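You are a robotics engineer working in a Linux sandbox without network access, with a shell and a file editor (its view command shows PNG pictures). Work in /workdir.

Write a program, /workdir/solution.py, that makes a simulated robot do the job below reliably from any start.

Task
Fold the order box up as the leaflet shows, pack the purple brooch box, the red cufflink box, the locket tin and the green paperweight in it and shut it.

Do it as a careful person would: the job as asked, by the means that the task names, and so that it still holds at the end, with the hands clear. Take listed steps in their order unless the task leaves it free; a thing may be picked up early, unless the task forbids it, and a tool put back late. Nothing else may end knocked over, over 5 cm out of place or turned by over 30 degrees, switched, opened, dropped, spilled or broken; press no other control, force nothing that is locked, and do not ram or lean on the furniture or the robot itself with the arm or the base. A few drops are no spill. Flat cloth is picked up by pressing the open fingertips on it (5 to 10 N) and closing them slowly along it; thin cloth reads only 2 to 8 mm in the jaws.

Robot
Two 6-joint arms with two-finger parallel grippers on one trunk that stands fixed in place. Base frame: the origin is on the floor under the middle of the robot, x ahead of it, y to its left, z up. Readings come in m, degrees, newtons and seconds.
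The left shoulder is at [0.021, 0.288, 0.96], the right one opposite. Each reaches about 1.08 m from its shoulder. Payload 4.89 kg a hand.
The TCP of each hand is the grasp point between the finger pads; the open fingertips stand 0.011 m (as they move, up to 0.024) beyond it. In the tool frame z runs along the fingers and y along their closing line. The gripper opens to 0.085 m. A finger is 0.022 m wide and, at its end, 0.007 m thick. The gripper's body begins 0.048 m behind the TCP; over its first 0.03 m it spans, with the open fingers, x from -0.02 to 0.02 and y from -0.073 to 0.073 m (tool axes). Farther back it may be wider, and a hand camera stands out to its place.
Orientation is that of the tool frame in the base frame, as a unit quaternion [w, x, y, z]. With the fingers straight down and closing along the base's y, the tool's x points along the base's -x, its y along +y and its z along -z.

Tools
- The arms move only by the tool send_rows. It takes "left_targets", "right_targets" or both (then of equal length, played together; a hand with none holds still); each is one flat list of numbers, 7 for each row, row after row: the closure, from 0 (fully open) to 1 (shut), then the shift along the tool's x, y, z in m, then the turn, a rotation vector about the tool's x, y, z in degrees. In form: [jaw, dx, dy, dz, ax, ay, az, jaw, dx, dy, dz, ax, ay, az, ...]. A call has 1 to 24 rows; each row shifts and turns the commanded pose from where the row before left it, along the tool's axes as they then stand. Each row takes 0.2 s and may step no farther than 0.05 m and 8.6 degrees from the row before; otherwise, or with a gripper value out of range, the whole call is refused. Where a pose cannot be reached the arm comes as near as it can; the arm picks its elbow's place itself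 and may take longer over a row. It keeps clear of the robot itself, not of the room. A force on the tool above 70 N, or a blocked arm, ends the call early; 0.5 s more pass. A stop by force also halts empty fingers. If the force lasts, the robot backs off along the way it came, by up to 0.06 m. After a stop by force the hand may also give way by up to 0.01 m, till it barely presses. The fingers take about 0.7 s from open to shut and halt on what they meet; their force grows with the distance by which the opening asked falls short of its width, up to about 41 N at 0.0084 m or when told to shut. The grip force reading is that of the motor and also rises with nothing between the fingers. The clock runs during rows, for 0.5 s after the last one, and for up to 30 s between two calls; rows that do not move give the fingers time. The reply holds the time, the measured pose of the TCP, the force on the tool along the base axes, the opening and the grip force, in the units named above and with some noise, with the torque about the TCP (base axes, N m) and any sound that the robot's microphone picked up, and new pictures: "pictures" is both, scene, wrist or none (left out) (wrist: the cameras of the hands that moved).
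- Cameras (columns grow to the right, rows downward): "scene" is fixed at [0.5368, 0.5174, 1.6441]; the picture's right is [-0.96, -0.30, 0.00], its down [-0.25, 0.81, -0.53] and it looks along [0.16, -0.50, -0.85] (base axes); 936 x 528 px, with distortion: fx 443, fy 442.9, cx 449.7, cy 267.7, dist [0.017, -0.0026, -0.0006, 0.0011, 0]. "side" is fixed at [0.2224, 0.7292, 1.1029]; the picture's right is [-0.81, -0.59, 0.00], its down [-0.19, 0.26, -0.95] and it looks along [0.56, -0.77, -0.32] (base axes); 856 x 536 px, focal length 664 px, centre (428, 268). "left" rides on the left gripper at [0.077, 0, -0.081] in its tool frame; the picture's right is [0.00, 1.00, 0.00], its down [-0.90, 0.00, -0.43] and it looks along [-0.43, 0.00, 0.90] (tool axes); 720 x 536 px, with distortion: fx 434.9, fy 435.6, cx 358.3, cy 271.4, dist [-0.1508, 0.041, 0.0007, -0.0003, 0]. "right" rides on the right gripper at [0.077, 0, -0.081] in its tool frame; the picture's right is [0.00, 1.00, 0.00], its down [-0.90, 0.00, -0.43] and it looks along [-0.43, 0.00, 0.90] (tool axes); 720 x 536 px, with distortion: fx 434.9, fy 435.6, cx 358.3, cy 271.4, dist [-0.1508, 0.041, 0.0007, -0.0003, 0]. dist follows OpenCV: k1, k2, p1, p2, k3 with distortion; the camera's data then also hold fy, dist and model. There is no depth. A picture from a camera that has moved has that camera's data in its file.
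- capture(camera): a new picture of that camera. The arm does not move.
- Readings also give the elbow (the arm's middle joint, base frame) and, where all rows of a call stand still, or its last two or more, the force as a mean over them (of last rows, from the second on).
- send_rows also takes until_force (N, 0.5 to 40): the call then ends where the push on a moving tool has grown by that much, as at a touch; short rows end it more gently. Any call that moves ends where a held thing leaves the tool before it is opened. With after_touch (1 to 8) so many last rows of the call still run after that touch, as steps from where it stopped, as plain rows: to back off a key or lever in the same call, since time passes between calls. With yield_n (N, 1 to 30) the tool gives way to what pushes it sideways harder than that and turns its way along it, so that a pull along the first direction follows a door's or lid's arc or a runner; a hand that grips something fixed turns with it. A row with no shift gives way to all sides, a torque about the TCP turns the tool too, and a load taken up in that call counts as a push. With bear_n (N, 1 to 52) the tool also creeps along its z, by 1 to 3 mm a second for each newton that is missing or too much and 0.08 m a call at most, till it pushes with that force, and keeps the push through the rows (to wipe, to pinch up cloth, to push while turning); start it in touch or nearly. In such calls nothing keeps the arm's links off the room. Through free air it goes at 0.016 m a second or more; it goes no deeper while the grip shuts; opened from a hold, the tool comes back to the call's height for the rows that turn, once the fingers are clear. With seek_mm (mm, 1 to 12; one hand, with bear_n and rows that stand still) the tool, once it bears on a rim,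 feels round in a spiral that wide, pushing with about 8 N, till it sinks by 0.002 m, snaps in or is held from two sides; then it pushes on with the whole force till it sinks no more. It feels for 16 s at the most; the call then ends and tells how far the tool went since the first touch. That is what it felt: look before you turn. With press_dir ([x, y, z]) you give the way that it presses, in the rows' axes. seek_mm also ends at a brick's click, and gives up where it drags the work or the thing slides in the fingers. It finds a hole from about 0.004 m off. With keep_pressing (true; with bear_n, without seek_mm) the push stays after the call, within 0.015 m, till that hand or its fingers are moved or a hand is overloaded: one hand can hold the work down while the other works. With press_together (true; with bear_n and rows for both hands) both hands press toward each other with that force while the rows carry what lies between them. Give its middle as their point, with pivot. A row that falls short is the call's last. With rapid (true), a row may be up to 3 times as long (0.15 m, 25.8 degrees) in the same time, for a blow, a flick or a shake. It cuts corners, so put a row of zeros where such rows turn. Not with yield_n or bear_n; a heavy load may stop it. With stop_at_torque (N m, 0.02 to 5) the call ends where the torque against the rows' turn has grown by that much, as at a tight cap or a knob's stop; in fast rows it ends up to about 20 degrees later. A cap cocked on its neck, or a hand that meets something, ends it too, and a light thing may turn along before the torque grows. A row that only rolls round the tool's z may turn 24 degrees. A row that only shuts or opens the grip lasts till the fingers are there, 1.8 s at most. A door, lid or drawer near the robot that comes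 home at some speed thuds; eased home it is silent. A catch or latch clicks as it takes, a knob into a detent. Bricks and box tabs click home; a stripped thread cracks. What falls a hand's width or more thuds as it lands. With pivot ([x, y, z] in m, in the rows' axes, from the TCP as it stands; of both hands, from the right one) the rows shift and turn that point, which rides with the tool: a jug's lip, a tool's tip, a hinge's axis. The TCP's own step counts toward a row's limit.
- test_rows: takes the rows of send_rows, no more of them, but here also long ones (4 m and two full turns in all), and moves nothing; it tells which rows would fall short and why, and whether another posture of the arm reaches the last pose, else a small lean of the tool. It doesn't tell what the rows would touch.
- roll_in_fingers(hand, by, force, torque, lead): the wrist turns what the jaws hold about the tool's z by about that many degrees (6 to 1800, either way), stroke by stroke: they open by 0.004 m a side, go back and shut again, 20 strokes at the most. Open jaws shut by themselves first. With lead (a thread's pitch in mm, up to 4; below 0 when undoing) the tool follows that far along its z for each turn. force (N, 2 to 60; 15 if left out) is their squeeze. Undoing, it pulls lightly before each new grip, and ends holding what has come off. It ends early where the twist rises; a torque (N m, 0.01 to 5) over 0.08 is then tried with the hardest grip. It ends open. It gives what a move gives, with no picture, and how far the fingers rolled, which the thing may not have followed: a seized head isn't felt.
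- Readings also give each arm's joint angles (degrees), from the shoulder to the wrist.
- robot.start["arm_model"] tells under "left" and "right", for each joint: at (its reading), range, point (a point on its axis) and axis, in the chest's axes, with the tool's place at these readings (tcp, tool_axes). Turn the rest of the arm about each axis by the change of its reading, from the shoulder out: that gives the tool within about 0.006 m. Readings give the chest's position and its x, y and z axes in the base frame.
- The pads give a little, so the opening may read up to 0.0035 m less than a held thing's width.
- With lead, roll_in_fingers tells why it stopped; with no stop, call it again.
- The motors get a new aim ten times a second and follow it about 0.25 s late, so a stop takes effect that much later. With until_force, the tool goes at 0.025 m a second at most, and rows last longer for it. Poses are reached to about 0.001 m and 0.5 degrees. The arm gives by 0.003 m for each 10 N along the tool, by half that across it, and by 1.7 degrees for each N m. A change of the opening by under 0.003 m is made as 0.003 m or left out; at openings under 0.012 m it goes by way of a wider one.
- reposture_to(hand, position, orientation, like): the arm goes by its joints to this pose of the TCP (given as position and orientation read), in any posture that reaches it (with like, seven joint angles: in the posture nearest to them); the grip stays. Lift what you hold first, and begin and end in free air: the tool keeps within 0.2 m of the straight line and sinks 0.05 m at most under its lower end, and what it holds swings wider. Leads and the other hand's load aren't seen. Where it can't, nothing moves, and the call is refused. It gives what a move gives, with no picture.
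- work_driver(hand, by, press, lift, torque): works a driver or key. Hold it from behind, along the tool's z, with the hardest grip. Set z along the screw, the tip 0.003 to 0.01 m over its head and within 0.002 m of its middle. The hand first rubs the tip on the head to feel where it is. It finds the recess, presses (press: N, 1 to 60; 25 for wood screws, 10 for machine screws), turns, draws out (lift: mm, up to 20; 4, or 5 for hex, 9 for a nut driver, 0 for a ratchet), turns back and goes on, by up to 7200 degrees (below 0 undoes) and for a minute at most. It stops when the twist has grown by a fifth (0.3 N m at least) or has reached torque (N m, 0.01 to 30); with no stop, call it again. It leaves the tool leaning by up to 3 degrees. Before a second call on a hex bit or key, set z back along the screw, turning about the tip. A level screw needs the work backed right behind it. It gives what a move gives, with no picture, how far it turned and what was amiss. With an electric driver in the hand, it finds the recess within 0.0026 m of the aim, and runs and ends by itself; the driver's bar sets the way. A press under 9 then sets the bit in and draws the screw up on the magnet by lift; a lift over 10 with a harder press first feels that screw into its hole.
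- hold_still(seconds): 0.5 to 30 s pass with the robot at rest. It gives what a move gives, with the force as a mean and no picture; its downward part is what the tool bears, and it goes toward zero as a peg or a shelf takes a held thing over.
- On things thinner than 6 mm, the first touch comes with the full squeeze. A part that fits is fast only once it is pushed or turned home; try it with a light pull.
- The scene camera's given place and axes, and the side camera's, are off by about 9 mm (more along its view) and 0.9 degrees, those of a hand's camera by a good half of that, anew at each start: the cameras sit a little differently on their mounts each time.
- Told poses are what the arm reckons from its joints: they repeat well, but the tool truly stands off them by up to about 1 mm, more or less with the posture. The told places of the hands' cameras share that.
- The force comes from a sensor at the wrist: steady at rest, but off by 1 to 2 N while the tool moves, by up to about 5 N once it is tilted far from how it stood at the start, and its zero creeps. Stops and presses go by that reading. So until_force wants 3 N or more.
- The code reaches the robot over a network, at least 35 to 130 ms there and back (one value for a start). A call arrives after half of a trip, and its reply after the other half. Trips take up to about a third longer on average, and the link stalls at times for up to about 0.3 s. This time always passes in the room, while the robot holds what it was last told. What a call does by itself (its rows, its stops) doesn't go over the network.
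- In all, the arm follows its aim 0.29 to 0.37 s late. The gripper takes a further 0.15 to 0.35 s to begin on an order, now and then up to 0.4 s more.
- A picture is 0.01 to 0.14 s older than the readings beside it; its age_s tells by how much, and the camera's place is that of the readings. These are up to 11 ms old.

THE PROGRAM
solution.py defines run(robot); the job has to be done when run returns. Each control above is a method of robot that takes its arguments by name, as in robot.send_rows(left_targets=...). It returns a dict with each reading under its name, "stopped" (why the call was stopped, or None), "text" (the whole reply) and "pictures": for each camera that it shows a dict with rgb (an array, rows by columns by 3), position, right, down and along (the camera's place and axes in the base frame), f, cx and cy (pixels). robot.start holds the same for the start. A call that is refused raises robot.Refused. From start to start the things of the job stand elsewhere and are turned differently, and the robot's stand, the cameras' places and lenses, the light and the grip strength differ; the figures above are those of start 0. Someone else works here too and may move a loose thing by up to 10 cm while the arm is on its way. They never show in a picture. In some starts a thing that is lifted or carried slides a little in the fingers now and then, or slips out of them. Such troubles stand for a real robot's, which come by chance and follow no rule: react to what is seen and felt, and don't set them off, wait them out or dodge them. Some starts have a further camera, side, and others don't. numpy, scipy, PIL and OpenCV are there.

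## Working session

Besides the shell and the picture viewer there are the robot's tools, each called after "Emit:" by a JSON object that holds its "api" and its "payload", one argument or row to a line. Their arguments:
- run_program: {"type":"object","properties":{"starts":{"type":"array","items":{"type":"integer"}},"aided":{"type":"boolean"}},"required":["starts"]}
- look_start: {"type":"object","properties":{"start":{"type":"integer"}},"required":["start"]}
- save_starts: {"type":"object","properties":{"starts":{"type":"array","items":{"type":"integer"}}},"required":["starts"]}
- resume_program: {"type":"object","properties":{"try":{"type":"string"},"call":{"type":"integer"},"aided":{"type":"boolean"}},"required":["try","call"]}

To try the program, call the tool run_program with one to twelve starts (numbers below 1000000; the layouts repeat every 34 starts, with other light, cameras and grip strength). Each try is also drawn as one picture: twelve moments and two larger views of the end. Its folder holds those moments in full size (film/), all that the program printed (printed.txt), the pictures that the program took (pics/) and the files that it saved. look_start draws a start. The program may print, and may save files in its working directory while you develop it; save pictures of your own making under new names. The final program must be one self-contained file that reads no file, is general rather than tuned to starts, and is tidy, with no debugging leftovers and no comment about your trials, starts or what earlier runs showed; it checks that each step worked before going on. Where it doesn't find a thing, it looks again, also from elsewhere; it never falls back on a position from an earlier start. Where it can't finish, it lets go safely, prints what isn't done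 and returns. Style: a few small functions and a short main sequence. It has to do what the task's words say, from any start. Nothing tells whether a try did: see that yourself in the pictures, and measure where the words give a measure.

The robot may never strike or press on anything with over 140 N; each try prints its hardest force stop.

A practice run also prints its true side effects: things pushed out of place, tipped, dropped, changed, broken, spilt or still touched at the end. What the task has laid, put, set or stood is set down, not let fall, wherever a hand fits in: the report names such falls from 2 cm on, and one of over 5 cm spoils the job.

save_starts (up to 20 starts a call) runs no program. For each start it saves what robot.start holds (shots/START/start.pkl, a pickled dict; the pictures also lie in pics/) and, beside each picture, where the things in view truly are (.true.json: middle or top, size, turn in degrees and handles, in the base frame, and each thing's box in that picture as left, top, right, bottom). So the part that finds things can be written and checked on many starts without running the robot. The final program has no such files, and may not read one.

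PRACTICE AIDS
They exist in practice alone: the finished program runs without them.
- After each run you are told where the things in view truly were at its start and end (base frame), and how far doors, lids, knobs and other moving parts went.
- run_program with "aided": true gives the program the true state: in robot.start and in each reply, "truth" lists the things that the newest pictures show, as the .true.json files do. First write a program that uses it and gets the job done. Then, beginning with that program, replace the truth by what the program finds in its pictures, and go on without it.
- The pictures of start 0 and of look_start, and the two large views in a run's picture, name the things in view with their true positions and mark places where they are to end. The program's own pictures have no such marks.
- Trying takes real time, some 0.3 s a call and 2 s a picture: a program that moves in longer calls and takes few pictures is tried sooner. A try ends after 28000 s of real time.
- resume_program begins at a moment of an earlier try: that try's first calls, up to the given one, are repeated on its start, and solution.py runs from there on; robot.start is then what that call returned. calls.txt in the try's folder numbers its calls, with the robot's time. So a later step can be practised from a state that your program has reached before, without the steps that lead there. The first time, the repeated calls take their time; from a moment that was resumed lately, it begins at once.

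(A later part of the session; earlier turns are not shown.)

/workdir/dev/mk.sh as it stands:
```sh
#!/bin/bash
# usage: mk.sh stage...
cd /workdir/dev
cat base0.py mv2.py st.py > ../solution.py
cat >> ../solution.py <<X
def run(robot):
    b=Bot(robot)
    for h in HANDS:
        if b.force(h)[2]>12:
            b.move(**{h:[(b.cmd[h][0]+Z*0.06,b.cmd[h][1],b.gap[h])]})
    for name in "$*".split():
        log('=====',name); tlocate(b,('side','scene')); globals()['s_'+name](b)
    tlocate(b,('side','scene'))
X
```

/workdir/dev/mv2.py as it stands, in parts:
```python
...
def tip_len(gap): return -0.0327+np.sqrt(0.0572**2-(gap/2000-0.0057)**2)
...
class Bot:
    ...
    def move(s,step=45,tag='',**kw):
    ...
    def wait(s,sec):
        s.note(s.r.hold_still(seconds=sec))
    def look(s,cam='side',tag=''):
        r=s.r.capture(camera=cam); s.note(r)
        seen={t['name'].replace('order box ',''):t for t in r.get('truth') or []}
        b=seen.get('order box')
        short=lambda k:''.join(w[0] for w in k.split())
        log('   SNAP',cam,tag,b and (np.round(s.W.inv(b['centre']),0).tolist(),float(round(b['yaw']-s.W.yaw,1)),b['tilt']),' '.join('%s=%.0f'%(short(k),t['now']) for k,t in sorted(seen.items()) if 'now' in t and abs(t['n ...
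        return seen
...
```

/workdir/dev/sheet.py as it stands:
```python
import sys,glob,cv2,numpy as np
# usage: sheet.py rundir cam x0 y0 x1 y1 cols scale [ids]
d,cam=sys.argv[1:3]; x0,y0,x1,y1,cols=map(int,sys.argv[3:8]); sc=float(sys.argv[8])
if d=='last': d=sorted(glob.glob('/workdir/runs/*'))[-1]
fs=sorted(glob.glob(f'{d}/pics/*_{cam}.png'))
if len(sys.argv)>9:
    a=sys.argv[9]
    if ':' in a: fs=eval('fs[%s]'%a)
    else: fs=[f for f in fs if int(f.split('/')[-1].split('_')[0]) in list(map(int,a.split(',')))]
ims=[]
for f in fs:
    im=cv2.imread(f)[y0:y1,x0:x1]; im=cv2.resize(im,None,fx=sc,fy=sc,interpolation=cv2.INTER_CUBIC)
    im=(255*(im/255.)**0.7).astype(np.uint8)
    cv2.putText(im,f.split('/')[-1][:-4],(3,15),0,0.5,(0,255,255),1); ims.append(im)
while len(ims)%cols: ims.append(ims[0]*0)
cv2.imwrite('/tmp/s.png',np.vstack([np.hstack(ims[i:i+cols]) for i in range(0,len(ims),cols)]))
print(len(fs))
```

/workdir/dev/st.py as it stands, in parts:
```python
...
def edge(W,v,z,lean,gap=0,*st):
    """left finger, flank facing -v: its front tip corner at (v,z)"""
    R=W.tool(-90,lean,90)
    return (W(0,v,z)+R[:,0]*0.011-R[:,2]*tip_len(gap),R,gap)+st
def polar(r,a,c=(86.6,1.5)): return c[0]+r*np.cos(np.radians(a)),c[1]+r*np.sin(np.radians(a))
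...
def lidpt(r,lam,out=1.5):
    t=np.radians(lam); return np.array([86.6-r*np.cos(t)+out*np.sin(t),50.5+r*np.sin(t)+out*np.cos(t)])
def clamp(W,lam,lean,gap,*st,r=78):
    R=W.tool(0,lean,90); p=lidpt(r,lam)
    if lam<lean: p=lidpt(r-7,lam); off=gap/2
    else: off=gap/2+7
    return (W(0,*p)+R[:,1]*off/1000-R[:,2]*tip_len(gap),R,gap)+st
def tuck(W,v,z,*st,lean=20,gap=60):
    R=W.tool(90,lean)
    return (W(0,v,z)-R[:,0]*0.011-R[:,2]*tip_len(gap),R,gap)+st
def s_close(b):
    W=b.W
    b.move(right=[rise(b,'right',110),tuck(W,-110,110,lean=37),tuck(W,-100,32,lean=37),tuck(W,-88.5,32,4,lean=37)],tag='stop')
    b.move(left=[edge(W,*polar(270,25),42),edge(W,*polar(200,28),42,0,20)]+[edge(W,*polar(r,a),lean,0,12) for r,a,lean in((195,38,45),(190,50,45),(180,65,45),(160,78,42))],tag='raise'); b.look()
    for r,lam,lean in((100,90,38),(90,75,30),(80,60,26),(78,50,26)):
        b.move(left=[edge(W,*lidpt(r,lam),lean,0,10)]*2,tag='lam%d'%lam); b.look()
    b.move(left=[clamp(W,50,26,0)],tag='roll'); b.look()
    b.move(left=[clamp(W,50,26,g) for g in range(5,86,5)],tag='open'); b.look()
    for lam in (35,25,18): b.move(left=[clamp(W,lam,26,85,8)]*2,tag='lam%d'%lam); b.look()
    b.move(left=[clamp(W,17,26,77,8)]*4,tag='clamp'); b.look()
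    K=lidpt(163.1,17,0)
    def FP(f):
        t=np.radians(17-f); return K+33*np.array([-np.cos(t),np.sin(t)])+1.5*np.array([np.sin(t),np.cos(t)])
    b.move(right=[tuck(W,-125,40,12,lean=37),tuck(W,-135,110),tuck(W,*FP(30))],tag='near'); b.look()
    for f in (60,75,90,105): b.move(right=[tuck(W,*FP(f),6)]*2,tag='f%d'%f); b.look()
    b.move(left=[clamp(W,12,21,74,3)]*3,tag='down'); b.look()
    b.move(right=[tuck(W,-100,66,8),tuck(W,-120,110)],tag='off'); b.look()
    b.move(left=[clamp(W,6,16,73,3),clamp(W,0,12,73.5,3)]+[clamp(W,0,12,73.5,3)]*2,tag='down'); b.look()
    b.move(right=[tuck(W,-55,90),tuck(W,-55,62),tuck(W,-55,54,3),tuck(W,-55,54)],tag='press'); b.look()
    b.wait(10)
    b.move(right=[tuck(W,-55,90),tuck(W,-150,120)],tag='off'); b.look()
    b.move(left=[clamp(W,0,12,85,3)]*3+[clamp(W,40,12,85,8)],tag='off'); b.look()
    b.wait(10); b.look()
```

Emit:
{"api": "resume_program", "payload": {
  "try": "028_start0",
  "call": 258,
  "aided": true
}}

```text
start 0: the program ran to its end; ended at 548 s after 53 calls; force stops 0; side effects: order box lid is still touched; picture: runs/029_start0/film.png
truly, at the start (base frame, m): order box middle [0.765, 0.091, 0.741], turned 8.0 degrees; purple brooch box middle [0.797, -0.194, 0.762], turned -19.0 degrees; order box inside top [0.765, 0.092, 0.743], turned 8.0 degrees; red cufflink box middle [0.844, -0.312, 0.762], turned -29.0 degrees; locket tin middle [0.88, -0.229, 0.761], turned -23.0 degrees; green paperweight middle [0.762, -0.276, 0.762], turned -23.0 degrees; order box left back ear middle [0.631, 0.183, 0.741], turned to 0.0 degrees (shut 90.0, open 0.0); order box left side middle [0.647, 0.074, 0.741], turned to 0.0 degrees (shut 90.0, open 0.0); order box left lid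 wing middle [0.625, 0.293, 0.741], turned to 0.0 degrees (shut 90.0, open 0.0); order box back wall middle [0.749, 0.201, 0.741], turned to -0.0 degrees (shut 90.0, open 0.0); order box left front ear middle [0.663, -0.038, 0.741], turned to -0.0 degrees (shut 90.0, open 0.0); order box lid middle [0.734, 0.306, 0.741], turned to 0.0 degrees (shut 90.0, open 0.0); order box front wall middle [0.781, -0.019, 0.741], turned to -0.0 degrees (shut 90.0, open 0.0); order box wall top middle [0.785, -0.047, 0.741], turned to -0.0 degrees (shut 90.0, open 0.0); order box inner wall middle [0.789, -0.074, 0.741], turned to -0.0 degrees (shut 90.0, open 0.0); order box right back ear middle [0.867, 0.217, 0.741], turned to 0.0 degrees (shut 90.0, open 0.0)
truly, at the end (base frame, m): order box middle [0.739, 0.036, 0.741], turned 1.0 degrees; purple brooch box middle [0.707, 0.071, 0.753], turned 1.0 degrees; order box inside top [0.739, 0.038, 0.743], turned 1.0 degrees; red cufflink box middle [0.778, 0.07, 0.753], turned -90.0 degrees; locket tin middle [0.707, 0.007, 0.752], turned -22.0 degrees; green paperweight middle [0.774, 0.006, 0.753], turned -22.0 degrees; order box lid middle [0.739, 0.066, 0.841], turned to 60.5 degrees (shut 90.0, open 0.0); order box back wall middle [0.738, 0.126, 0.766], turned to 81.0 degrees (shut 90.0, open 0.0); order box lid flap middle [0.74, -0.018, 0.892], turned to 35.4 degrees (shut 90.0, open 0.0); order box left back ear middle [0.671, 0.118, 0.765], turned to 90.0 degrees (shut 90.0, open 0.0); order box right back ear middle [0.805, 0.12, 0.766], turned to 89.1 degrees (shut 90.0, open 0.0); order box left lid wing middle [0.653, 0.051, 0.828], turned to 102.2 degrees (shut 90.0, open 0.0); order box wall top middle [0.74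, -0.048, 0.791], turned to 89.0 degrees (shut 90.0, open 0.0); order box right lid wing middle [0.825, 0.053, 0.828], turned to 102.1 degrees (shut 90.0, open 0.0); order box front wall middle [0.74, -0.051, 0.766], turned to 89.4 degrees (shut 90.0, open 0.0); order box inner wall middle [0.74, -0.044, 0.767], turned to 90.2 degrees (shut 90.0, open 0.0)
truly, parts that move: order box left back ear turns from 90 (shut) to 0 (open) degrees: 0 at the start, 0 to 104 on the way, 90 at the end; order box left side turns from 90 (shut) to 0 (open) degrees: 0 at the start, 0 to 91.2 on the way, 91.1 at the end; order box left lid wing turns from 90 (shut) to 0 (open) degrees: 0 at the start, 0 to 102.6 on the way, 102.2 at the end; order box back wall turns from 90 (shut) to 0 (open) degrees: -0 at the start, -0 to 91 on the way, 81 at the end; order box left front ear turns from 90 (shut) to 0 (open) degrees: -0 at the start, -0 to 90.2 on the way, 89.6 at the end; order box lid turns from 90 (shut) to 0 (open) degrees: 0 at the start, -0.2 to 87.4 on the way, 60.5 at the end; order box front wall turns from 90 (shut) to 0 (open) degrees: -0 at the start, -0 to 90.5 on the way, 89.4 at the end; order box wall top turns from 90 (shut) to 0 (open) degrees: -0 at the start, -0 to 89 on the way, 89 at the end
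```

```bash
cd /workdir && dev/lg . 190; python3 dev/sheet.py last side 250 100 650 400 5 0.9 -20:
```

```text
029_start0
===== close
 SNAP side ([736.0, 37.0, 1.0], 0.0, 0) bw=41 fw=89 iw=90 lbe=94 lfe=90 ls=91 lf=50 rbe=94 rs=90 wt=89
 SNAP scene ([736.0, 37.0, 1.0], 0.0, 0) bw=41 fw=89 iw=90 lbe=94 lfe=90 ls=91 lf=50 rbe=94 rs=90 wt=89
 LOC 0.7356 0.0374 0.4 6
 476.4 stop r tip [1.5 -84.3 46.5] err [1.5 -4.4 7.4] a0.3 F [1.3 -8.5 15.7] g62.0 
 481.7 raise l tip [0.3 128.4 150.3] err [0.2 0.4 -0.3] a0.2 F [-1.3 -0.1 0.6] g0.0 
 SNAP side ([1.0, 9.0, 1.0], -0.4, 0) fw=90 iw=90 lfe=90 llw=103 ls=91 l=4 lf=50 rlw=103 rs=90 wt=89
 483.6 lam90 l tip [0.1 96.8 144.4] err [0. 0. 0.7] a0.2 F [-1.7 0.6 0.7] g0.0 
 SNAP side ([1.0, 9.0, 1.0], -0.4, 0) bw=90 fw=90 iw=90 lfe=90 llw=103 ls=91 l=5 lf=50 rlw=103 wt=89
 485.3 lam75 l tip [0.6 74.6 132.9] err [0.6 0.2 0.6] a0.2 F [-0.4 1. 1.6] g0.0 
 SNAP side ([1.0, 9.0, 1.0], -0.4, 0) bw=91 fw=90 iw=90 lfe=90 llw=103 ls=91 l=19 lf=50 rlw=103 wt=89
 486.9 lam60 l tip [-0.4 57.5 115.3] err [-0.5 -0.3 -0.4] a0.1 F [-1.1 1. 2.] g0.0 
 SNAP side ([1.0, 9.0, 1.0], -0.4, 0) bw=91 fw=90 iw=90 lbe=94 lfe=90 llw=103 l=34 lf=50 rlw=103 wt=89
 488.4 lam50 l tip [-0.2 48.2 106.6] err [-0.2 0.7 0.2] a0.1 F [-1.6 0.4 2.2] g0.0 
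 SNAP side ([1.0, 9.0, 1.0], -0.4, 0) bw=91 fw=90 iw=90 lbe=94 lfe=90 llw=103 l=43 lf=50 rlw=103 wt=89
 491.5 roll l tip [0.3 43.7 108.6] err [0.3 -0.3 0.5] a0.3 F [-0.5 0.9 1.] g0.0 
 SNAP side ([1.0, 9.0, 1.0], -0.4, 0) bw=91 fw=90 iw=90 lbe=94 lfe=90 llw=103 l=43 lf=50 rlw=103 wt=89
 495.9 open l tip [0.2 82. 89.9] err [0.2 -0.1 0.3] a0.3 F [-0.4 -0.4 2.5] g85.2 
 SNAP side ([1.0, 10.0, 1.0], -0.4, 0) bw=91 fw=90 iw=90 lbe=94 lfe=90 llw=102 l=43 rbe=94 rlw=103 wt=89
 497.6 lam35 l tip [-0.5 67.8 74.2] err [-0.5 -0.2 -0.5] a0.2 F [-0.2 1.3 1.2] g85.6 
 SNAP side ([1.0, 10.0, 1.0], -0.4, 0) bw=91 fw=90 iw=90 lbe=94 lfe=90 llw=102 l=57 lf=50 rbe=94 wt=89
 499.1 lam25 l tip [0.4 61.7 63.3] err [0.4 0.7 0.1] a0.2 F [-1. 1.2 1.4] g85.2 
 SNAP side ([1.0, 10.0, 1.0], -0.4, 0) bw=91 fw=90 iw=90 lbe=94 lfe=90 llw=102 l=66 lf=50 rbe=94 wt=89
 500.6 lam18 l tip [0.2 58.1 56.2] err [0.2 0.4 0.9] a0.3 F [-1.2 1.8 4.4] g85.6 
 SNAP side ([1.0, 10.0, 1.0], -0.4, 0) bw=91 fw=90 iw=90 lbe=94 lfe=90 llw=102 l=72 lf=50 rbe=94 wt=89
 502.9 clamp l tip [0.4 59.4 56.7] err [0.3 5.1 0.1] a0.4 F [-1.8 14.6 3.6] g79.6 
 SNAP side ([1.0, 9.0, 2.0], -0.4, 0) bw=91 fw=90 iw=90 lbe=104 lfe=90 llw=102 l=71 lf=49 rbe=104 wt=89
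 506.2 near r tip [0.2 -92.2 96.1] err [0.2 -0.6 -0.] a0.2 F [0.9 -0.6 -0.1] g60.4 
 SNAP side ([2.0, -4.0, 1.0], 0.6, 0) bw=91 fw=89 iw=90 lbe=95 lfe=90 llw=102 l=71 lf=46 rbe=95 wt=89
 507.9 f60 r tip [0.1 -85.2 80.7] err [0.1 -1. 0.] a0.2 F [1.4 -3.7 1.7] g60.4 
 SNAP side ([2.0, -0.0, 1.0], -0.4, 0) bw=86 fw=89 iw=90 lbe=90 lfe=90 llw=102 l=81 lf=51 rbe=89 wt=89
 509.4 f75 r tip [0.1 -79.7 75.5] err [0. -1.9 0.7] a0.2 F [0.9 -6.4 2.6] g60.4 
 SNAP side ([2.0, 1.0, 1.0], -0.4, 0) bw=87 fw=89 iw=90 lbe=90 lfe=90 llw=102 l=84 lf=51 rbe=89 wt=89
 510.9 f90 r tip [0.3 -75.3 71.1] err [0.3 -5. 0.1] a0.5 F [1. -15. 3.4] g60.8 
 SNAP side ([2.0, 6.0, 1.0], -0.4, 0) bw=87 fw=89 iw=90 lbe=90 lfe=90 llw=102 l=85 lf=51 rbe=89 wt=89
 513.0 f105 r tip [-0.2 -61. 69.2] err [-0.2 0.6 0.] a0.4 F [0.9 -0. 0.3] g60.4 
 SNAP side ([3.0, 2.0, 1.0], 0.6, 0) bw=90 fw=89 iw=90 lbe=91 lfe=90 llw=102 l=85 lf=47 rbe=91 wt=89
 514.5 down l tip [0.1 51.4 52.9] err [0.1 -0.6 -0.7] a0.3 F [-0.5 0.1 0.1] g74.4 
 SNAP side ([3.0, -1.0, 1.0], 0.6, 0) bw=90 fw=89 iw=90 lbe=91 lfe=90 llw=102 l=85 lf=47 rbe=91 wt=89
 516.7 off r tip [0.4 -110. 113.4] err [0.3 -0.4 -0.5] a0.4 F [1.1 0.1 0.] g60.4 
 SNAP side ([3.0, -1.0, 1.0], 0.6, 0) bw=90 fw=89 iw=90 lbe=91 llw=102 l=77 lf=46 rbe=91 rlw=102 wt=89
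 519.3 down l tip [0.5 51.9 46.9] err [0.5 0.3 1.9] a0.4 F [-1.6 0.7 5.2] g75.2 
 SNAP side ([3.0, -1.0, 1.0], 0.6, 0) bw=90 fw=89 iw=90 lbe=91 llw=102 l=86 lf=36 rbe=91 rlw=102 wt=89
 521.6 press r tip [-0.4 -44.9 61.1] err [-0.4 -0.1 3.2] a0.1 F [0.2 -0.3 6.9] g60.8 
 SNAP side ([3.0, -1.0, 1.0], 0.6, 0) bw=90 fw=89 iw=90 lbe=91 lfe=90 llw=102 l=87 lf=22 rbe=91 wt=89
 533.8 off r tip [-0.7 -139.6 123.8] err [-0.7 0.1 -0.1] a0.1 F [1.9 -0.1 -0.6] g60.4 
 SNAP side ([3.0, -1.0, 1.0], 0.6, 0) bw=90 lbe=91 llw=102 ls=91 l=87 lf=30 rbe=91 rlw=102 rs=90 wt=89
 537.1 off l tip [0. 76.1 91.5] err [0. -0.1 0.1] a0.3 F [-0.3 -0.7 0.4] g85.2 
 SNAP side ([3.0, -1.0, 1.0], 0.6, 0) bw=81 fw=89 iw=90 lbe=90 llw=102 l=60 lf=35 rbe=89 rlw=102 wt=89
 SNAP side ([3.0, -1.0, 1.0], 0.6, 0) bw=81 fw=89 iw=90 lbe=90 llw=102 l=60 lf=35 rbe=89 rlw=102 wt=89
 SNAP side ([3.0, -1.0, 1.0], 0.6, 0) bw=81 fw=89 iw=90 lbe=90 llw=102 l=60 lf=35 rbe=89 rlw=102 wt=89
 SNAP scene ([3.0, -1.0, 1.0], 0.6, 0) bw=81 fw=89 iw=90 lbe=90 llw=102 l=60 lf=35 rbe=89 rlw=102 wt=89
 LOC 0.7390 0.0357 0.6 4
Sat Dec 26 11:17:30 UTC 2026
20
```

View /tmp/s.png

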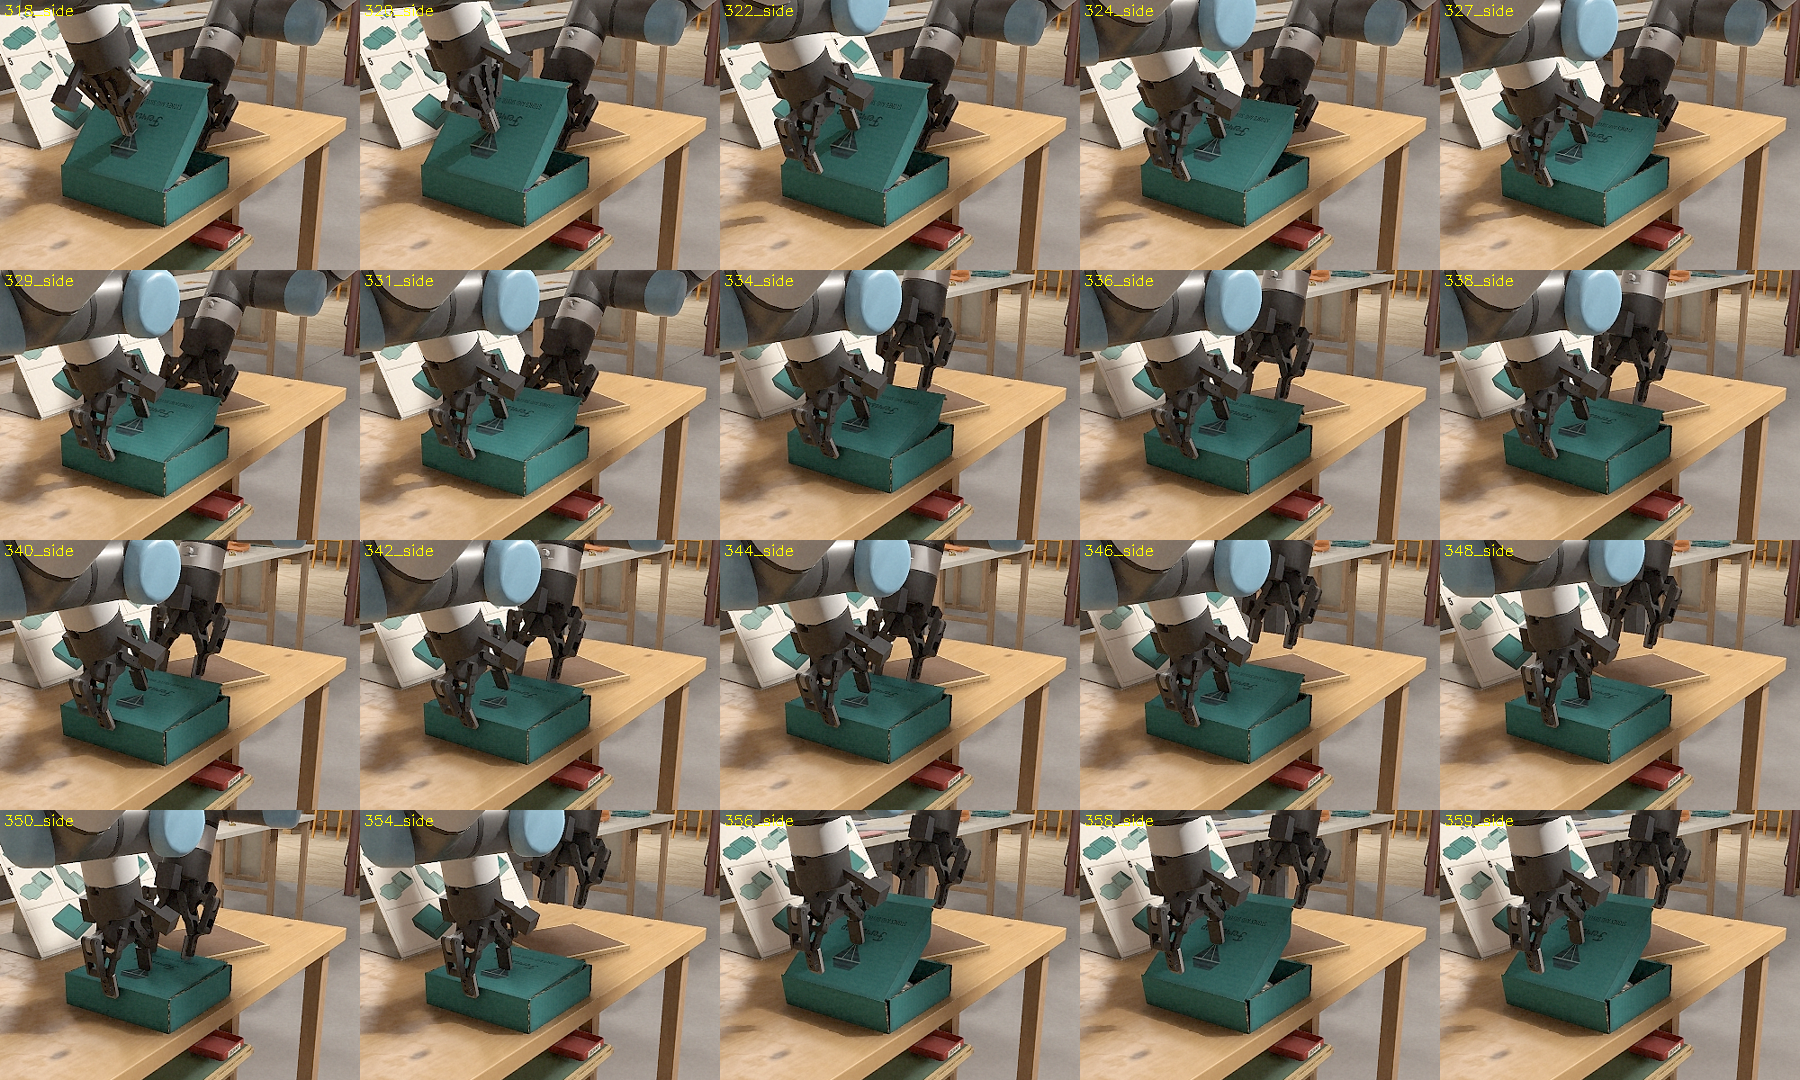

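```bash
cd /workdir && python3 - <<'E'
s=open('dev/st.py').read()
s=s.replace("return (W(0,v,z)-R[:,0]*0.011-R[:,2]*tip_len(gap),R,gap)+st","return (W(0,v,z)+R[:,0]*0.011-R[:,2]*tip_len(gap),R,gap)+st")
i=s.index("    for lam in (35,25,18)")
s=s[:i]+"""    for lam in (35,25): b.move(left=[clamp(W,lam,28,85,8)]*2,tag='lam%d'%lam); b.look()
    b.move(left=[clamp(W,21,28,85,8)]+[clamp(W,21,28,77,8)]*4,tag='clamp'); b.look()
    K=lidpt(163.1,21,0)
    def FP(f):
        t=np.radians(21-f); p=K+41*np.array([-np.cos(t),np.sin(t)])+1.5*np.array([np.sin(t),np.cos(t)])
        return p[0]+2,p[1]-9
    b.move(right=[tuck(W,-125,40,12,lean=37),tuck(W,-125,80,lean=12),tuck(W,-108,80,6,lean=12)],tag='near'); b.look()
    for f in (55,65,75,90,103): b.move(right=[tuck(W,*FP(f),5,lean=12)]*2,tag='f%d'%f); b.look()
    b.move(left=[clamp(W,17,25,76,3)]*2,right=[tuck(W,-71,60,5,lean=20)],tag='down'); b.look()
    b.move(left=[clamp(W,12,21,75,3)]*3,tag='down'); b.look()
    b.move(right=[tuck(W,-100,63,8),tuck(W,-120,110)],tag='off'); b.look()
    b.move(left=[clamp(W,6,16,73,3),clamp(W,0,12,73.5,3)]+[clamp(W,0,12,73.5,3)]*2,tag='down'); b.look()
    b.move(right=[tuck(W,-50,90),tuck(W,-50,68),tuck(W,-50,56,3),tuck(W,-50,56)],tag='press'); b.look()
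    b.wait(10)
    b.move(right=[tuck(W,-55,90),tuck(W,-150,120)],tag='off'); b.look()
    b.move(left=[clamp(W,0,12,85,3)]*3+[clamp(W,40,12,85,8),clamp(W,70,12,85,15,r=130)],tag='off'); b.look()
    b.wait(10); b.look()
"""
open('dev/st.py','w').write(s)
E
dev/mk.sh close
```

```text
(no output)
```

Emit:
{"api": "resume_program", "payload": {
  "try": "028_start0",
  "call": 258,
  "aided": true
}}

```text
start 0: the program ran to its end; ended at 550 s after 55 calls; force stops 0; side effects: order box lid is still touched; picture: runs/030_start0/film.png
truly, at the start (base frame, m): order box middle [0.765, 0.091, 0.741], turned 8.0 degrees; purple brooch box middle [0.797, -0.194, 0.762], turned -19.0 degrees; order box inside top [0.765, 0.092, 0.743], turned 8.0 degrees; red cufflink box middle [0.844, -0.312, 0.762], turned -29.0 degrees; locket tin middle [0.88, -0.229, 0.761], turned -23.0 degrees; green paperweight middle [0.762, -0.276, 0.762], turned -23.0 degrees; order box left back ear middle [0.631, 0.183, 0.741], turned to 0.0 degrees (shut 90.0, open 0.0); order box left side middle [0.647, 0.074, 0.741], turned to 0.0 degrees (shut 90.0, open 0.0); order box left lid wing middle [0.625, 0.293, 0.741], turned to 0.0 degrees (shut 90.0, open 0.0); order box back wall middle [0.749, 0.201, 0.741], turned to -0.0 degrees (shut 90.0, open 0.0); order box left front ear middle [0.663, -0.038, 0.741], turned to -0.0 degrees (shut 90.0, open 0.0); order box lid middle [0.734, 0.306, 0.741], turned to 0.0 degrees (shut 90.0, open 0.0); order box front wall middle [0.781, -0.019, 0.741], turned to -0.0 degrees (shut 90.0, open 0.0); order box wall top middle [0.785, -0.047, 0.741], turned to -0.0 degrees (shut 90.0, open 0.0); order box inner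 wall middle [0.789, -0.074, 0.741], turned to -0.0 degrees (shut 90.0, open 0.0); order box right back ear middle [0.867, 0.217, 0.741], turned to 0.0 degrees (shut 90.0, open 0.0)
truly, at the end (base frame, m): order box middle [0.736, 0.036, 0.741], turned 0.0 degrees; purple brooch box middle [0.705, 0.072, 0.753], turned 0.0 degrees; order box inside top [0.736, 0.038, 0.743], turned 0.0 degrees; red cufflink box middle [0.775, 0.072, 0.753], turned -90.0 degrees; locket tin middle [0.704, 0.009, 0.752], turned -23.0 degrees; green paperweight middle [0.771, 0.008, 0.753], turned -23.0 degrees; order box lid middle [0.736, 0.11, 0.856], turned to 58.0 degrees (shut 90.0, open 0.0); order box lid flap middle [0.736, 0.057, 0.942], turned to 17.6 degrees (shut 90.0, open 0.0); order box left lid wing middle [0.65, 0.091, 0.85], turned to 102.5 degrees (shut 90.0, open 0.0); order box right lid wing middle [0.822, 0.092, 0.85], turned to 102.5 degrees (shut 90.0, open 0.0); order box wall top middle [0.737, -0.047, 0.791], turned to 88.7 degrees (shut 90.0, open 0.0); order box front wall middle [0.737, -0.05, 0.766], turned to 89.4 degrees (shut 90.0, open 0.0); order box inner wall middle [0.737, -0.043, 0.767], turned to 90.4 degrees (shut 90.0, open 0.0); order box back wall middle [0.736, 0.135, 0.763], turned to 59.8 degrees (shut 90.0, open 0.0); order box left back ear middle [0.669, 0.119, 0.765], turned to 89.9 degrees (shut 90.0, open 0.0); order box right back ear middle [0.803, 0.121, 0.766], turned to 88.6 degrees (shut 90.0, open 0.0)
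truly, parts that move: order box left back ear turns from 90 (shut) to 0 (open) degrees: 0 at the start, 0 to 94.1 on the way, 89.9 at the end; order box left side turns from 90 (shut) to 0 (open) degrees: 0 at the start, 0 to 91.2 on the way, 91.2 at the end; order box left lid wing turns from 90 (shut) to 0 (open) degrees: 0 at the start, 0 to 102.6 on the way, 102.5 at the end; order box back wall turns from 90 (shut) to 0 (open) degrees: -0 at the start, -0 to 90.7 on the way, 59.8 at the end; order box left front ear turns from 90 (shut) to 0 (open) degrees: -0 at the start, -0 to -0 on the way, -0 at the end; order box lid turns from 90 (shut) to 0 (open) degrees: 0 at the start, -0.1 to 90.2 on the way, 58 at the end; order box front wall turns from 90 (shut) to 0 (open) degrees: -0 at the start, -0 to 89.4 on the way, 89.4 at the end; order box wall top turns from 90 (shut) to 0 (open) degrees: -0 at the start, -0 to 88.9 on the way, 88.7 at the end
```

```bash
cd /workdir && dev/lg . 190 | sed -E 's/(fw|iw|lfe|rfe|ls|rs|wt)=[0-9]+ ?//g'; python3 dev/sheet.py last side 330 150 630 380 5 1.1 -17:-2
```

```text
030_start0
===== close
 SNAP side ([736.0, 37.0, 1.0], 0.0, 0) bw=41 lbe=94 lf=50 rbe=94 
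 SNAP scene ([736.0, 37.0, 1.0], 0.0, 0) bw=41 lbe=94 lf=50 rbe=94 
 LOC 0.7356 0.0374 0.4 6
 476.4 stop r tip [-0.3 -97.9 25.7] err [-0.3 -0.5 0.3] a0.3 F [2.1 -1. -1.5] g60.4 
 481.7 raise l tip [0.7 128.2 150.6] err [0.6 0.2 -0.] a0.1 F [-1.3 -0.2 0.1] g0.0 
 SNAP side ([0.0, -0.0, 1.0], -0.4, 0) bw=76 llw=103 l=4 lf=50 rlw=103 
 483.6 lam90 l tip [0.4 97.2 143.7] err [0.3 0.4 -0.] a0.2 F [-1.1 0.3 0.7] g0.0 
 SNAP side ([0.0, -0.0, 1.0], -0.4, 0) bw=86 llw=103 l=5 lf=50 rlw=103 
 485.3 lam75 l tip [-0.5 74.5 132.2] err [-0.5 0.2 -0.1] a0.2 F [-1.3 1.1 0.8] g0.0 
 SNAP side ([0.0, -1.0, 2.0], -0.4, 0) bw=91 lbe=94 llw=103 l=13 lf=50 rlw=103 
 487.0 lam60 l tip [0.3 57.5 116.2] err [0.3 -0.2 0.4] a0.2 F [-1.6 1.3 2.] g0.0 
 SNAP side ([0.0, -1.0, 1.0], -0.4, 0) bw=91 lbe=94 llw=103 l=28 lf=50 rbe=94 rlw=103 
 488.4 lam50 l tip [0.1 47.4 106.2] err [0.1 -0. -0.3] a0.2 F [-0.1 1.1 1.5] g0.0 
 SNAP side ([0.0, -1.0, 1.0], -0.4, 0) bw=91 lbe=94 llw=103 l=38 lf=50 rbe=94 rlw=103 
 491.5 roll l tip [0.3 44.2 108.3] err [0.3 0.3 0.2] a0.2 F [-1.2 0.5 1.] g0.0 
 SNAP side ([0.0, -0.0, 1.0], -0.4, 0) bw=91 lbe=94 llw=103 l=37 lf=50 rbe=94 rlw=103 
 495.8 open l tip [-0.5 81.4 89.7] err [-0.5 -0.7 0.1] a0.4 F [-0.9 -0.5 2.] g85.2 
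 SNAP side ([0.0, -1.0, 1.0], -0.4, 0) bw=91 lbe=94 llw=102 l=38 rbe=94 rlw=103 
 497.5 lam35 l tip [-0. 68.4 72.9] err [-0. 1.1 -0.3] a0.3 F [-1.5 0.8 1.8] g85.2 
 SNAP side ([0.0, -1.0, 1.0], -0.4, 0) bw=91 lbe=94 llw=102 l=53 lf=50 rbe=94 rlw=103 
 499.0 lam25 l tip [0.5 60. 62.] err [0.5 -0.4 0.1] a0.2 F [-0.6 1.1 1.6] g85.2 
 SNAP side ([0.0, -1.0, 1.0], -0.4, 0) bw=91 lbe=94 llw=102 l=63 lf=50 rbe=94 rlw=103 
 500.9 clamp l tip [-0.1 54.7 58.9] err [-0.1 -0.2 -0.4] a0.3 F [-0.9 0.5 1.4] g77.2 
 SNAP side ([0.0, -0.0, 1.0], -0.4, 0) bw=91 lbe=94 llw=102 l=68 lf=50 rbe=94 rlw=103 
 503.8 near r tip [0.4 -118.9 77.6] err [0.4 -0.1 -0.2] a0.2 F [1. -0.3 0.5] g60.4 
 SNAP side ([0.0, -1.0, 1.0], -0.4, 0) bw=91 lbe=94 llw=102 l=67 lf=50 rbe=94 rlw=103 
 505.3 f55 r tip [0. -109.4 76.3] err [0.1 -0.1 0.3] a0.2 F [1.9 -1.3 0.3] g60.4 
 SNAP side ([0.0, -1.0, 1.0], -0.4, 0) bw=91 lbe=94 llw=102 l=67 lf=52 rbe=94 rlw=103 
 506.8 f65 r tip [-0.2 -104.8 70.1] err [-0.2 0.2 -0.2] a0.2 F [0.9 -1.7 0.4] g60.4 
 SNAP side ([0.0, -1.0, 1.0], -0.4, 0) bw=91 lbe=94 llw=102 l=67 lf=62 rbe=94 rlw=103 
 508.2 f75 r tip [-0.1 -99.7 65.1] err [-0.1 0.1 -0.3] a0.2 F [1.4 -2.6 -0.2] g60.4 
 SNAP side ([0.0, -1.0, 1.0], -0.4, 0) bw=90 lbe=94 llw=102 l=67 lf=72 rbe=94 rlw=103 
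 509.9 f90 r tip [-0. -90.6 60.1] err [-0. -0. 0.1] a0.2 F [1.3 -2.7 0.] g60.4 
 SNAP side ([0.0, -0.0, 1.0], -0.4, 0) bw=89 lbe=94 llw=102 l=68 lf=86 rbe=94 rlw=103 
 511.4 f103 r tip [0.2 -82.4 57.6] err [0.2 -0.7 0.3] a0.2 F [-0.5 -3.1 -0.1] g60.4 
 SNAP side ([0.0, -0.0, 1.0], -0.4, 0) bw=87 lbe=94 llw=102 l=71 lf=96 rbe=94 rlw=103 
 513.3 down l tip [0.2 54.7 60.9] err [0.2 1.1 3.7] a0.8 F [-3.5 3. 7.9] g77.6 
 513.3 down r tip [-0.4 -80.7 55.7] err [-0.3 0.7 -0.6] a0.3 F [1.7 -2.7 -3.2] g60.0 
 SNAP side ([0.0, -0.0, 1.0], -0.4, 0) bw=87 lbe=94 llw=102 l=71 lf=94 rbe=94 rlw=103 
 515.0 down l tip [0.6 53.1 60.5] err [0.6 0.6 6.5] a1.1 F [-2.7 3.7 13.6] g77.2 
 SNAP side ([0.0, -0.0, 1.0], -0.4, 0) bw=88 lbe=94 llw=102 l=72 lf=99 rbe=94 rlw=102 
 517.9 off r tip [-0.1 -129.9 106.1] err [0. 0.5 -0.3] a0.2 F [0.5 0.8 -0.5] g60.4 
 SNAP side ([0.0, -1.0, 1.0], -0.4, 0) bw=91 lbe=94 llw=102 l=76 lf=44 rbe=94 rlw=102 
 520.0 down l tip [0.3 51.8 47.5] err [0.3 0.3 2.5] a0.6 F [1.3 0.4 4.8] g75.2 
 SNAP side ([0.0, -1.0, 1.0], -0.4, 0) bw=91 lbe=94 llw=102 l=86 lf=41 rbe=94 rlw=102 
 522.4 press r tip [0.8 -59.9 58.7] err [0.8 0.4 6.2] a0.4 F [0.2 1.1 11.] g60.8 
 SNAP side ([0.0, -1.0, 1.0], -0.4, 0) bw=89 lbe=94 llw=102 l=90 lf=2 rbe=94 rlw=102 
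 534.9 off r tip [0.2 -160.4 116.6] err [0.2 -0. 0.2] a0.2 F [2. 0.2 -0.1] g60.4 
 SNAP side ([0.0, -1.0, 1.0], -0.4, 0) bw=90 lbe=94 llw=102 l=88 lf=17 rbe=94 rlw=102 
 539.1 off l tip [0.2 91.9 162.3] err [0.2 0. -0.6] a0.4 F [-0.4 -0.5 -0.1] g85.2 
 SNAP side ([0.0, -1.0, 1.0], -0.4, 0) bw=60 lbe=90 llw=102 l=58 lf=18 rbe=89 rlw=102 
 SNAP side ([0.0, -1.0, 1.0], -0.4, 0) bw=60 lbe=90 llw=102 l=58 lf=18 rbe=89 rlw=102 
 SNAP side ([0.0, -1.0, 1.0], -0.4, 0) bw=60 lbe=90 llw=102 l=58 lf=18 rbe=89 rlw=102 
 SNAP scene ([0.0, -1.0, 1.0], -0.4, 0) bw=60 lbe=90 llw=102 l=58 lf=18 rbe=89 rlw=102 
 LOC 0.7363 0.0363 0.4 4
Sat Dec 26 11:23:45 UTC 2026
15
```

View /tmp/s.png

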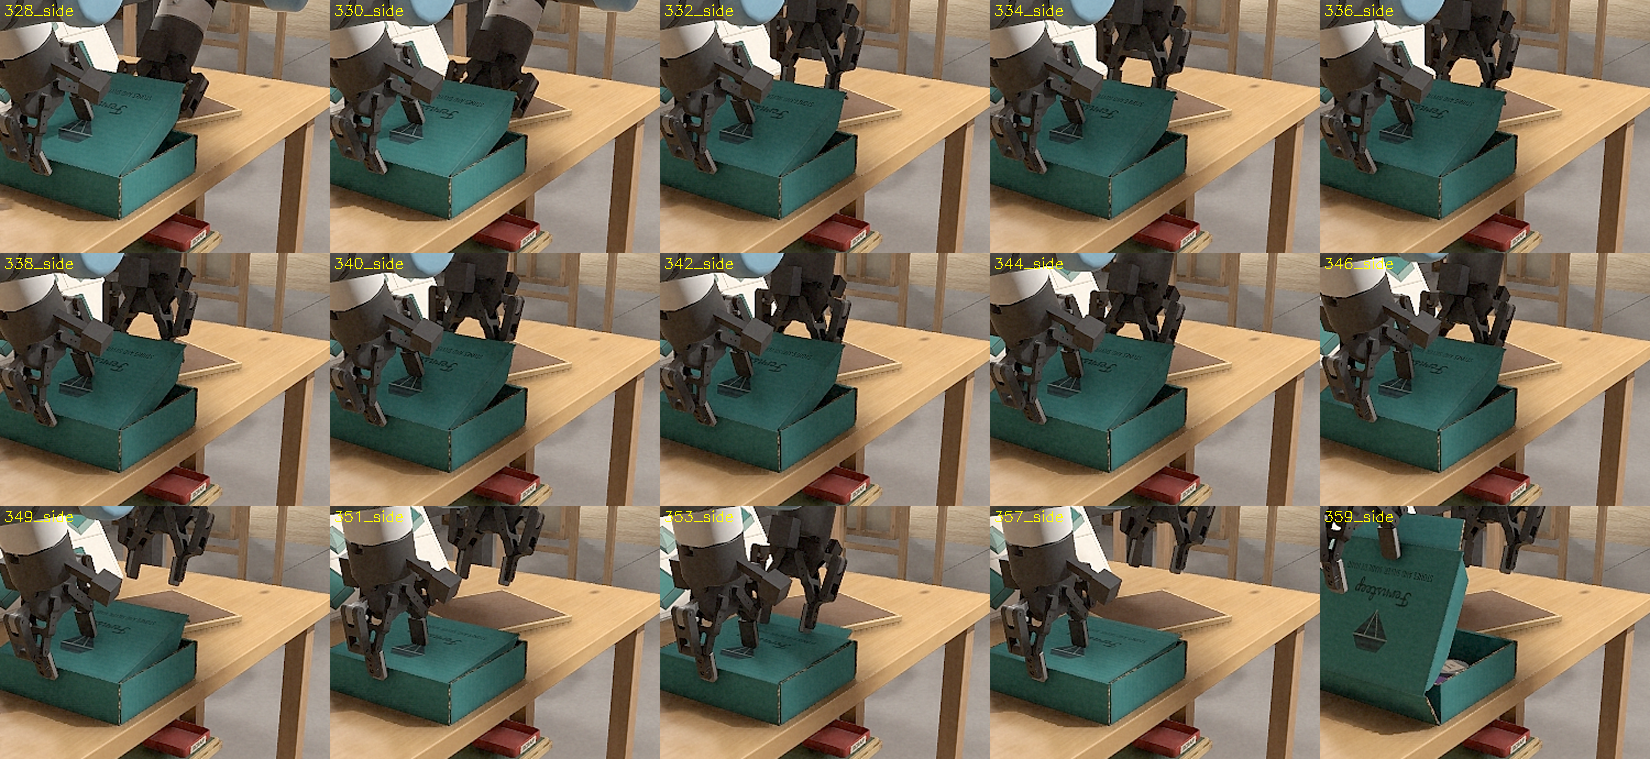

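```bash
cd /workdir && python3 - <<'E'
s=open('dev/st.py').read()
i=s.index("    b.move(left=[clamp(W,21,28,85,8)]")
j=s.index("    b.move(left=[clamp(W,6,16,73,3)")
s=s[:i]+"""    b.move(left=[clamp(W,21,28,85,8)]+[clamp(W,21,28,76,8)]*4,tag='clamp'); b.look()
    def FP(f,lam=21,r=29):
        t=np.radians(lam-f); return lidpt(163.1,lam,0)+r*np.array([-np.cos(t),np.sin(t)])+1.5*np.array([np.sin(t),np.cos(t)])
    b.move(right=[tuck(W,-125,40,12,lean=37),tuck(W,-125,110,lean=15),tuck(W,*(FP(50,22.5)+(-4,6)),6,lean=15)],tag='near'); b.look()
    for f in (55,65,80,100): b.move(right=[tuck(W,*FP(f,22),4,lean=15)]*2,tag='f%d'%f); b.look()
    b.move(left=[clamp(W,l,l+8,75) for l in (19,17,15,13,12,12)],right=[tuck(W,*FP(f,l),lean=15) for f,l in ((102,20),(103,18),(104,16),(104,14),(104,13),(104,13))],tag='down'); b.look()
    b.move(left=[clamp(W,l,l+9,74) for l in (11,9,8,7,7,7)],right=[tuck(W,v,60,lean=15) for v in (-75,-78,-82,-88,-95,-100)],tag='pass'); b.look()
    b.move(right=[tuck(W,-120,110)],tag='off'); b.look()
"""+s[j:].replace("clamp(W,6,16,73,3),","")
open('dev/st.py','w').write(s)
E
dev/mk.sh close
```

```text
(no output)
```

Emit:
{"api": "resume_program", "payload": {
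  "try": "028_start0",
  "call": 258,
  "aided": true
}}

```text
start 0: the program ran to its end; ended at 548 s after 52 calls; force stops 0; side effects: none; picture: runs/031_start0/film.png
truly, at the start (base frame, m): order box middle [0.765, 0.091, 0.741], turned 8.0 degrees; purple brooch box middle [0.797, -0.194, 0.762], turned -19.0 degrees; order box inside top [0.765, 0.092, 0.743], turned 8.0 degrees; red cufflink box middle [0.844, -0.312, 0.762], turned -29.0 degrees; locket tin middle [0.88, -0.229, 0.761], turned -23.0 degrees; green paperweight middle [0.762, -0.276, 0.762], turned -23.0 degrees; order box left back ear middle [0.631, 0.183, 0.741], turned to 0.0 degrees (shut 90.0, open 0.0); order box left side middle [0.647, 0.074, 0.741], turned to 0.0 degrees (shut 90.0, open 0.0); order box left lid wing middle [0.625, 0.293, 0.741], turned to 0.0 degrees (shut 90.0, open 0.0); order box back wall middle [0.749, 0.201, 0.741], turned to -0.0 degrees (shut 90.0, open 0.0); order box left front ear middle [0.663, -0.038, 0.741], turned to -0.0 degrees (shut 90.0, open 0.0); order box lid middle [0.734, 0.306, 0.741], turned to 0.0 degrees (shut 90.0, open 0.0); order box front wall middle [0.781, -0.019, 0.741], turned to -0.0 degrees (shut 90.0, open 0.0); order box wall top middle [0.785, -0.047, 0.741], turned to -0.0 degrees (shut 90.0, open 0.0); order box inner wall middle [0.789, -0.074, 0.741], turned to -0.0 degrees (shut 90.0, open 0.0); order box right back ear middle [0.867, 0.217, 0.741], turned to 0.0 degrees (shut 90.0, open 0.0)
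truly, at the end (base frame, m): order box middle [0.736, 0.033, 0.741], turned 0.0 degrees; order box wall top middle [0.736, -0.05, 0.791], turned to 88.8 degrees (shut 90.0, open 0.0); order box front wall middle [0.736, -0.054, 0.766], turned to 89.4 degrees (shut 90.0, open 0.0); order box inner wall middle [0.736, -0.047, 0.767], turned to 90.4 degrees (shut 90.0, open 0.0); order box lid flap middle [0.736, -0.042, 0.767], turned to 86.1 degrees (shut 90.0, open 0.0); order box back wall middle [0.736, 0.121, 0.766], turned to 87.5 degrees (shut 90.0, open 0.0); order box lid middle [0.736, 0.04, 0.789], turned to 93.6 degrees (shut 90.0, open 0.0); order box left lid wing middle [0.65, 0.037, 0.77], turned to 102.3 degrees (shut 90.0, open 0.0); order box right lid wing middle [0.822, 0.037, 0.77], turned to 102.3 degrees (shut 90.0, open 0.0); brown project board middle [0.821, -0.253, 0.746], turned -23.0 degrees; order box left side middle [0.642, 0.033, 0.766], turned to 91.2 degrees (shut 90.0, open 0.0); order box right side middle [0.83, 0.033, 0.766], turned to 90.2 degrees (shut 90.0, open 0.0); box leaflet middle [1.108, -0.211, 0.873], turned -91.0 degrees; new wheel middle [0.883, -0.11, 0.446], turned -90.0 degrees
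truly, parts that move: order box left back ear turns from 90 (shut) to 0 (open) degrees: 0 at the start, 0 to 94.1 on the way, 89.5 at the end; order box left side turns from 90 (shut) to 0 (open) degrees: 0 at the start, 0 to 91.2 on the way, 91.2 at the end; order box left lid wing turns from 90 (shut) to 0 (open) degrees: 0 at the start, 0 to 102.6 on the way, 102.3 at the end; order box back wall turns from 90 (shut) to 0 (open) degrees: -0 at the start, -0 to 90.7 on the way, 87.5 at the end; order box left front ear turns from 90 (shut) to 0 (open) degrees: -0 at the start, -0 to -0 on the way, -0 at the end; order box lid turns from 90 (shut) to 0 (open) degrees: 0 at the start, -0.1 to 93.6 on the way, 93.6 at the end; order box front wall turns from 90 (shut) to 0 (open) degrees: -0 at the start, -0 to 89.4 on the way, 89.4 at the end; order box wall top turns from 90 (shut) to 0 (open) degrees: -0 at the start, -0 to 88.9 on the way, 88.8 at the end
```

```bash
cd /workdir && dev/lg . 190 | sed -E 's/(fw|iw|lfe|rfe|ls|rs|wt)=[0-9]+ ?//g' | tail -36; python3 dev/sheet.py last side 330 150 630 380 5 1.1 -16:-1
```

```text
 SNAP side ([0.0, -1.0, 1.0], -0.4, 0) bw=91 lbe=94 llw=102 l=54 lf=50 rbe=94 rlw=103 
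 499.0 lam25 l tip [0.1 60.9 62.7] err [0. 0.5 0.8] a0.3 F [-1.8 0.6 1.8] g85.2 
 SNAP side ([0.0, -1.0, 1.0], -0.4, 0) bw=91 lbe=94 llw=102 l=62 lf=50 rbe=94 rlw=103 
 500.9 clamp l tip [0.3 53.9 59.1] err [0.3 -0.5 -0.5] a0.3 F [-1.1 0.4 1.4] g76.4 
 SNAP side ([0.0, -1.0, 1.0], -0.4, 0) bw=91 lbe=94 llw=102 l=68 lf=50 rbe=94 rlw=103 
 504.4 near r tip [0.1 -104.9 103.9] err [0.1 0.3 -0.1] a0.3 F [1.2 -0.1 -0.2] g60.4 
 SNAP side ([0.0, -1.0, 1.0], -0.4, 0) bw=91 lbe=94 llw=102 l=68 lf=50 rbe=94 rlw=103 
 506.1 f55 r tip [0.3 -100.1 95.1] err [0.2 0.3 0.9] a0.2 F [1.8 -0.8 1.] g60.4 
 SNAP side ([0.0, -1.0, 1.0], -0.4, 0) bw=90 lbe=94 llw=102 l=68 lf=53 rbe=94 rlw=103 
 507.6 f65 r tip [0.4 -97.5 89.9] err [0.3 0. -0.2] a0.2 F [0.1 -0.8 1.] g60.4 
 SNAP side ([0.0, -0.0, 1.0], -0.4, 0) bw=89 lbe=94 llw=102 l=71 lf=58 rbe=94 rlw=103 
 509.1 f80 r tip [0.5 -92.8 84.8] err [0.5 -0.9 -0.2] a0.2 F [2.1 -1.4 1.4] g60.4 
 SNAP side ([0.0, -0.0, 1.0], -0.4, 0) bw=88 lbe=94 llw=102 l=72 lf=73 rbe=94 rlw=103 
 510.8 f100 r tip [-0.3 -83. 80.9] err [-0.4 -0.2 0.2] a0.3 F [1.8 -3.4 0.7] g60.4 
 SNAP side ([0.0, -0.0, 1.0], -0.4, 0) bw=87 lbe=94 llw=102 l=72 lf=94 rbe=94 rlw=103 
 512.8 down l tip [0.1 53.3 53.3] err [0.1 0.5 -0.7] a0.2 F [-1.1 2.6 -0.9] g75.2 
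 512.8 down r tip [-0.3 -84.1 55.3] err [-0.4 -0. -0.1] a0.4 F [2. -3.4 0.9] g60.4 
 SNAP side ([0.0, -0.0, 1.0], -0.4, 0) bw=87 lbe=94 llw=102 l=81 lf=99 rbe=94 rlw=103 
 514.9 pass l tip [0. 51.6 52.6] err [-0. -0.4 1.8] a0.5 F [0.6 1.1 3.8] g75.2 
 514.9 pass r tip [-1. -110. 57.2] err [-1.1 0.7 -0.1] a0.3 F [0.3 0.8 0.] g60.4 
 SNAP side ([0.0, -2.0, 1.0], -0.4, 0) bw=88 lbe=94 llw=102 l=83 lf=93 rbe=94 rlw=103 
 516.2 off r tip [0.3 -130.2 105.6] err [0.3 0.3 -0.7] a0.4 F [1.6 0.7 -0.6] g60.4 
 SNAP side ([0.0, -2.0, 1.0], -0.4, 0) bw=87 lbe=94 llw=102 l=84 lf=92 rbe=94 rlw=103 
 517.9 down l tip [0.1 50.6 45.5] err [0.1 -0.9 0.9] a0.4 F [0.5 0.6 2.2] g74.0 
 SNAP side ([0.0, -4.0, 1.0], -0.4, 0) bw=87 lbe=92 llw=102 l=90 lf=89 rbe=91 rlw=102 
 520.4 press r tip [0.1 -60.3 53.] err [0.2 0.2 0.7] a0.4 F [1.6 -0. 0.8] g60.4 
 SNAP side ([0.0, -4.0, 1.0], -0.4, 0) bw=88 lbe=90 llw=102 l=94 lf=86 rbe=89 rlw=102 
 532.6 off r tip [-0.6 -160.7 116.] err [-0.6 -0.3 -0.3] a0.3 F [1.4 0.3 0.2] g60.4 
 SNAP side ([0.0, -4.0, 1.0], -0.4, 0) bw=88 lbe=90 llw=102 l=94 rbe=89 rlw=102 
 536.9 off l tip [-0.8 91.6 161.8] err [-0.9 -0.4 -1.] a0.4 F [-0. -0.4 0.3] g84.8 
 SNAP side ([0.0, -4.0, 1.0], -0.4, 0) bw=88 lbe=90 llw=102 l=94 lf=86 rbe=89 rlw=102 
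 SNAP side ([0.0, -4.0, 1.0], -0.4, 0) bw=88 lbe=90 llw=102 l=94 lf=86 rbe=89 rlw=102 
 SNAP side ([0.0, -4.0, 1.0], -0.4, 0) bw=88 lbe=90 llw=102 l=94 lf=86 rbe=89 rlw=102 
 SNAP scene ([0.0, -4.0, 1.0], -0.4, 0) bw=88 lbe=90 llw=102 l=94 lf=86 rbe=89 rlw=102 
 LOC 0.7360 0.0330 -0.0 4
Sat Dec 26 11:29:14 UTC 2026
15
```

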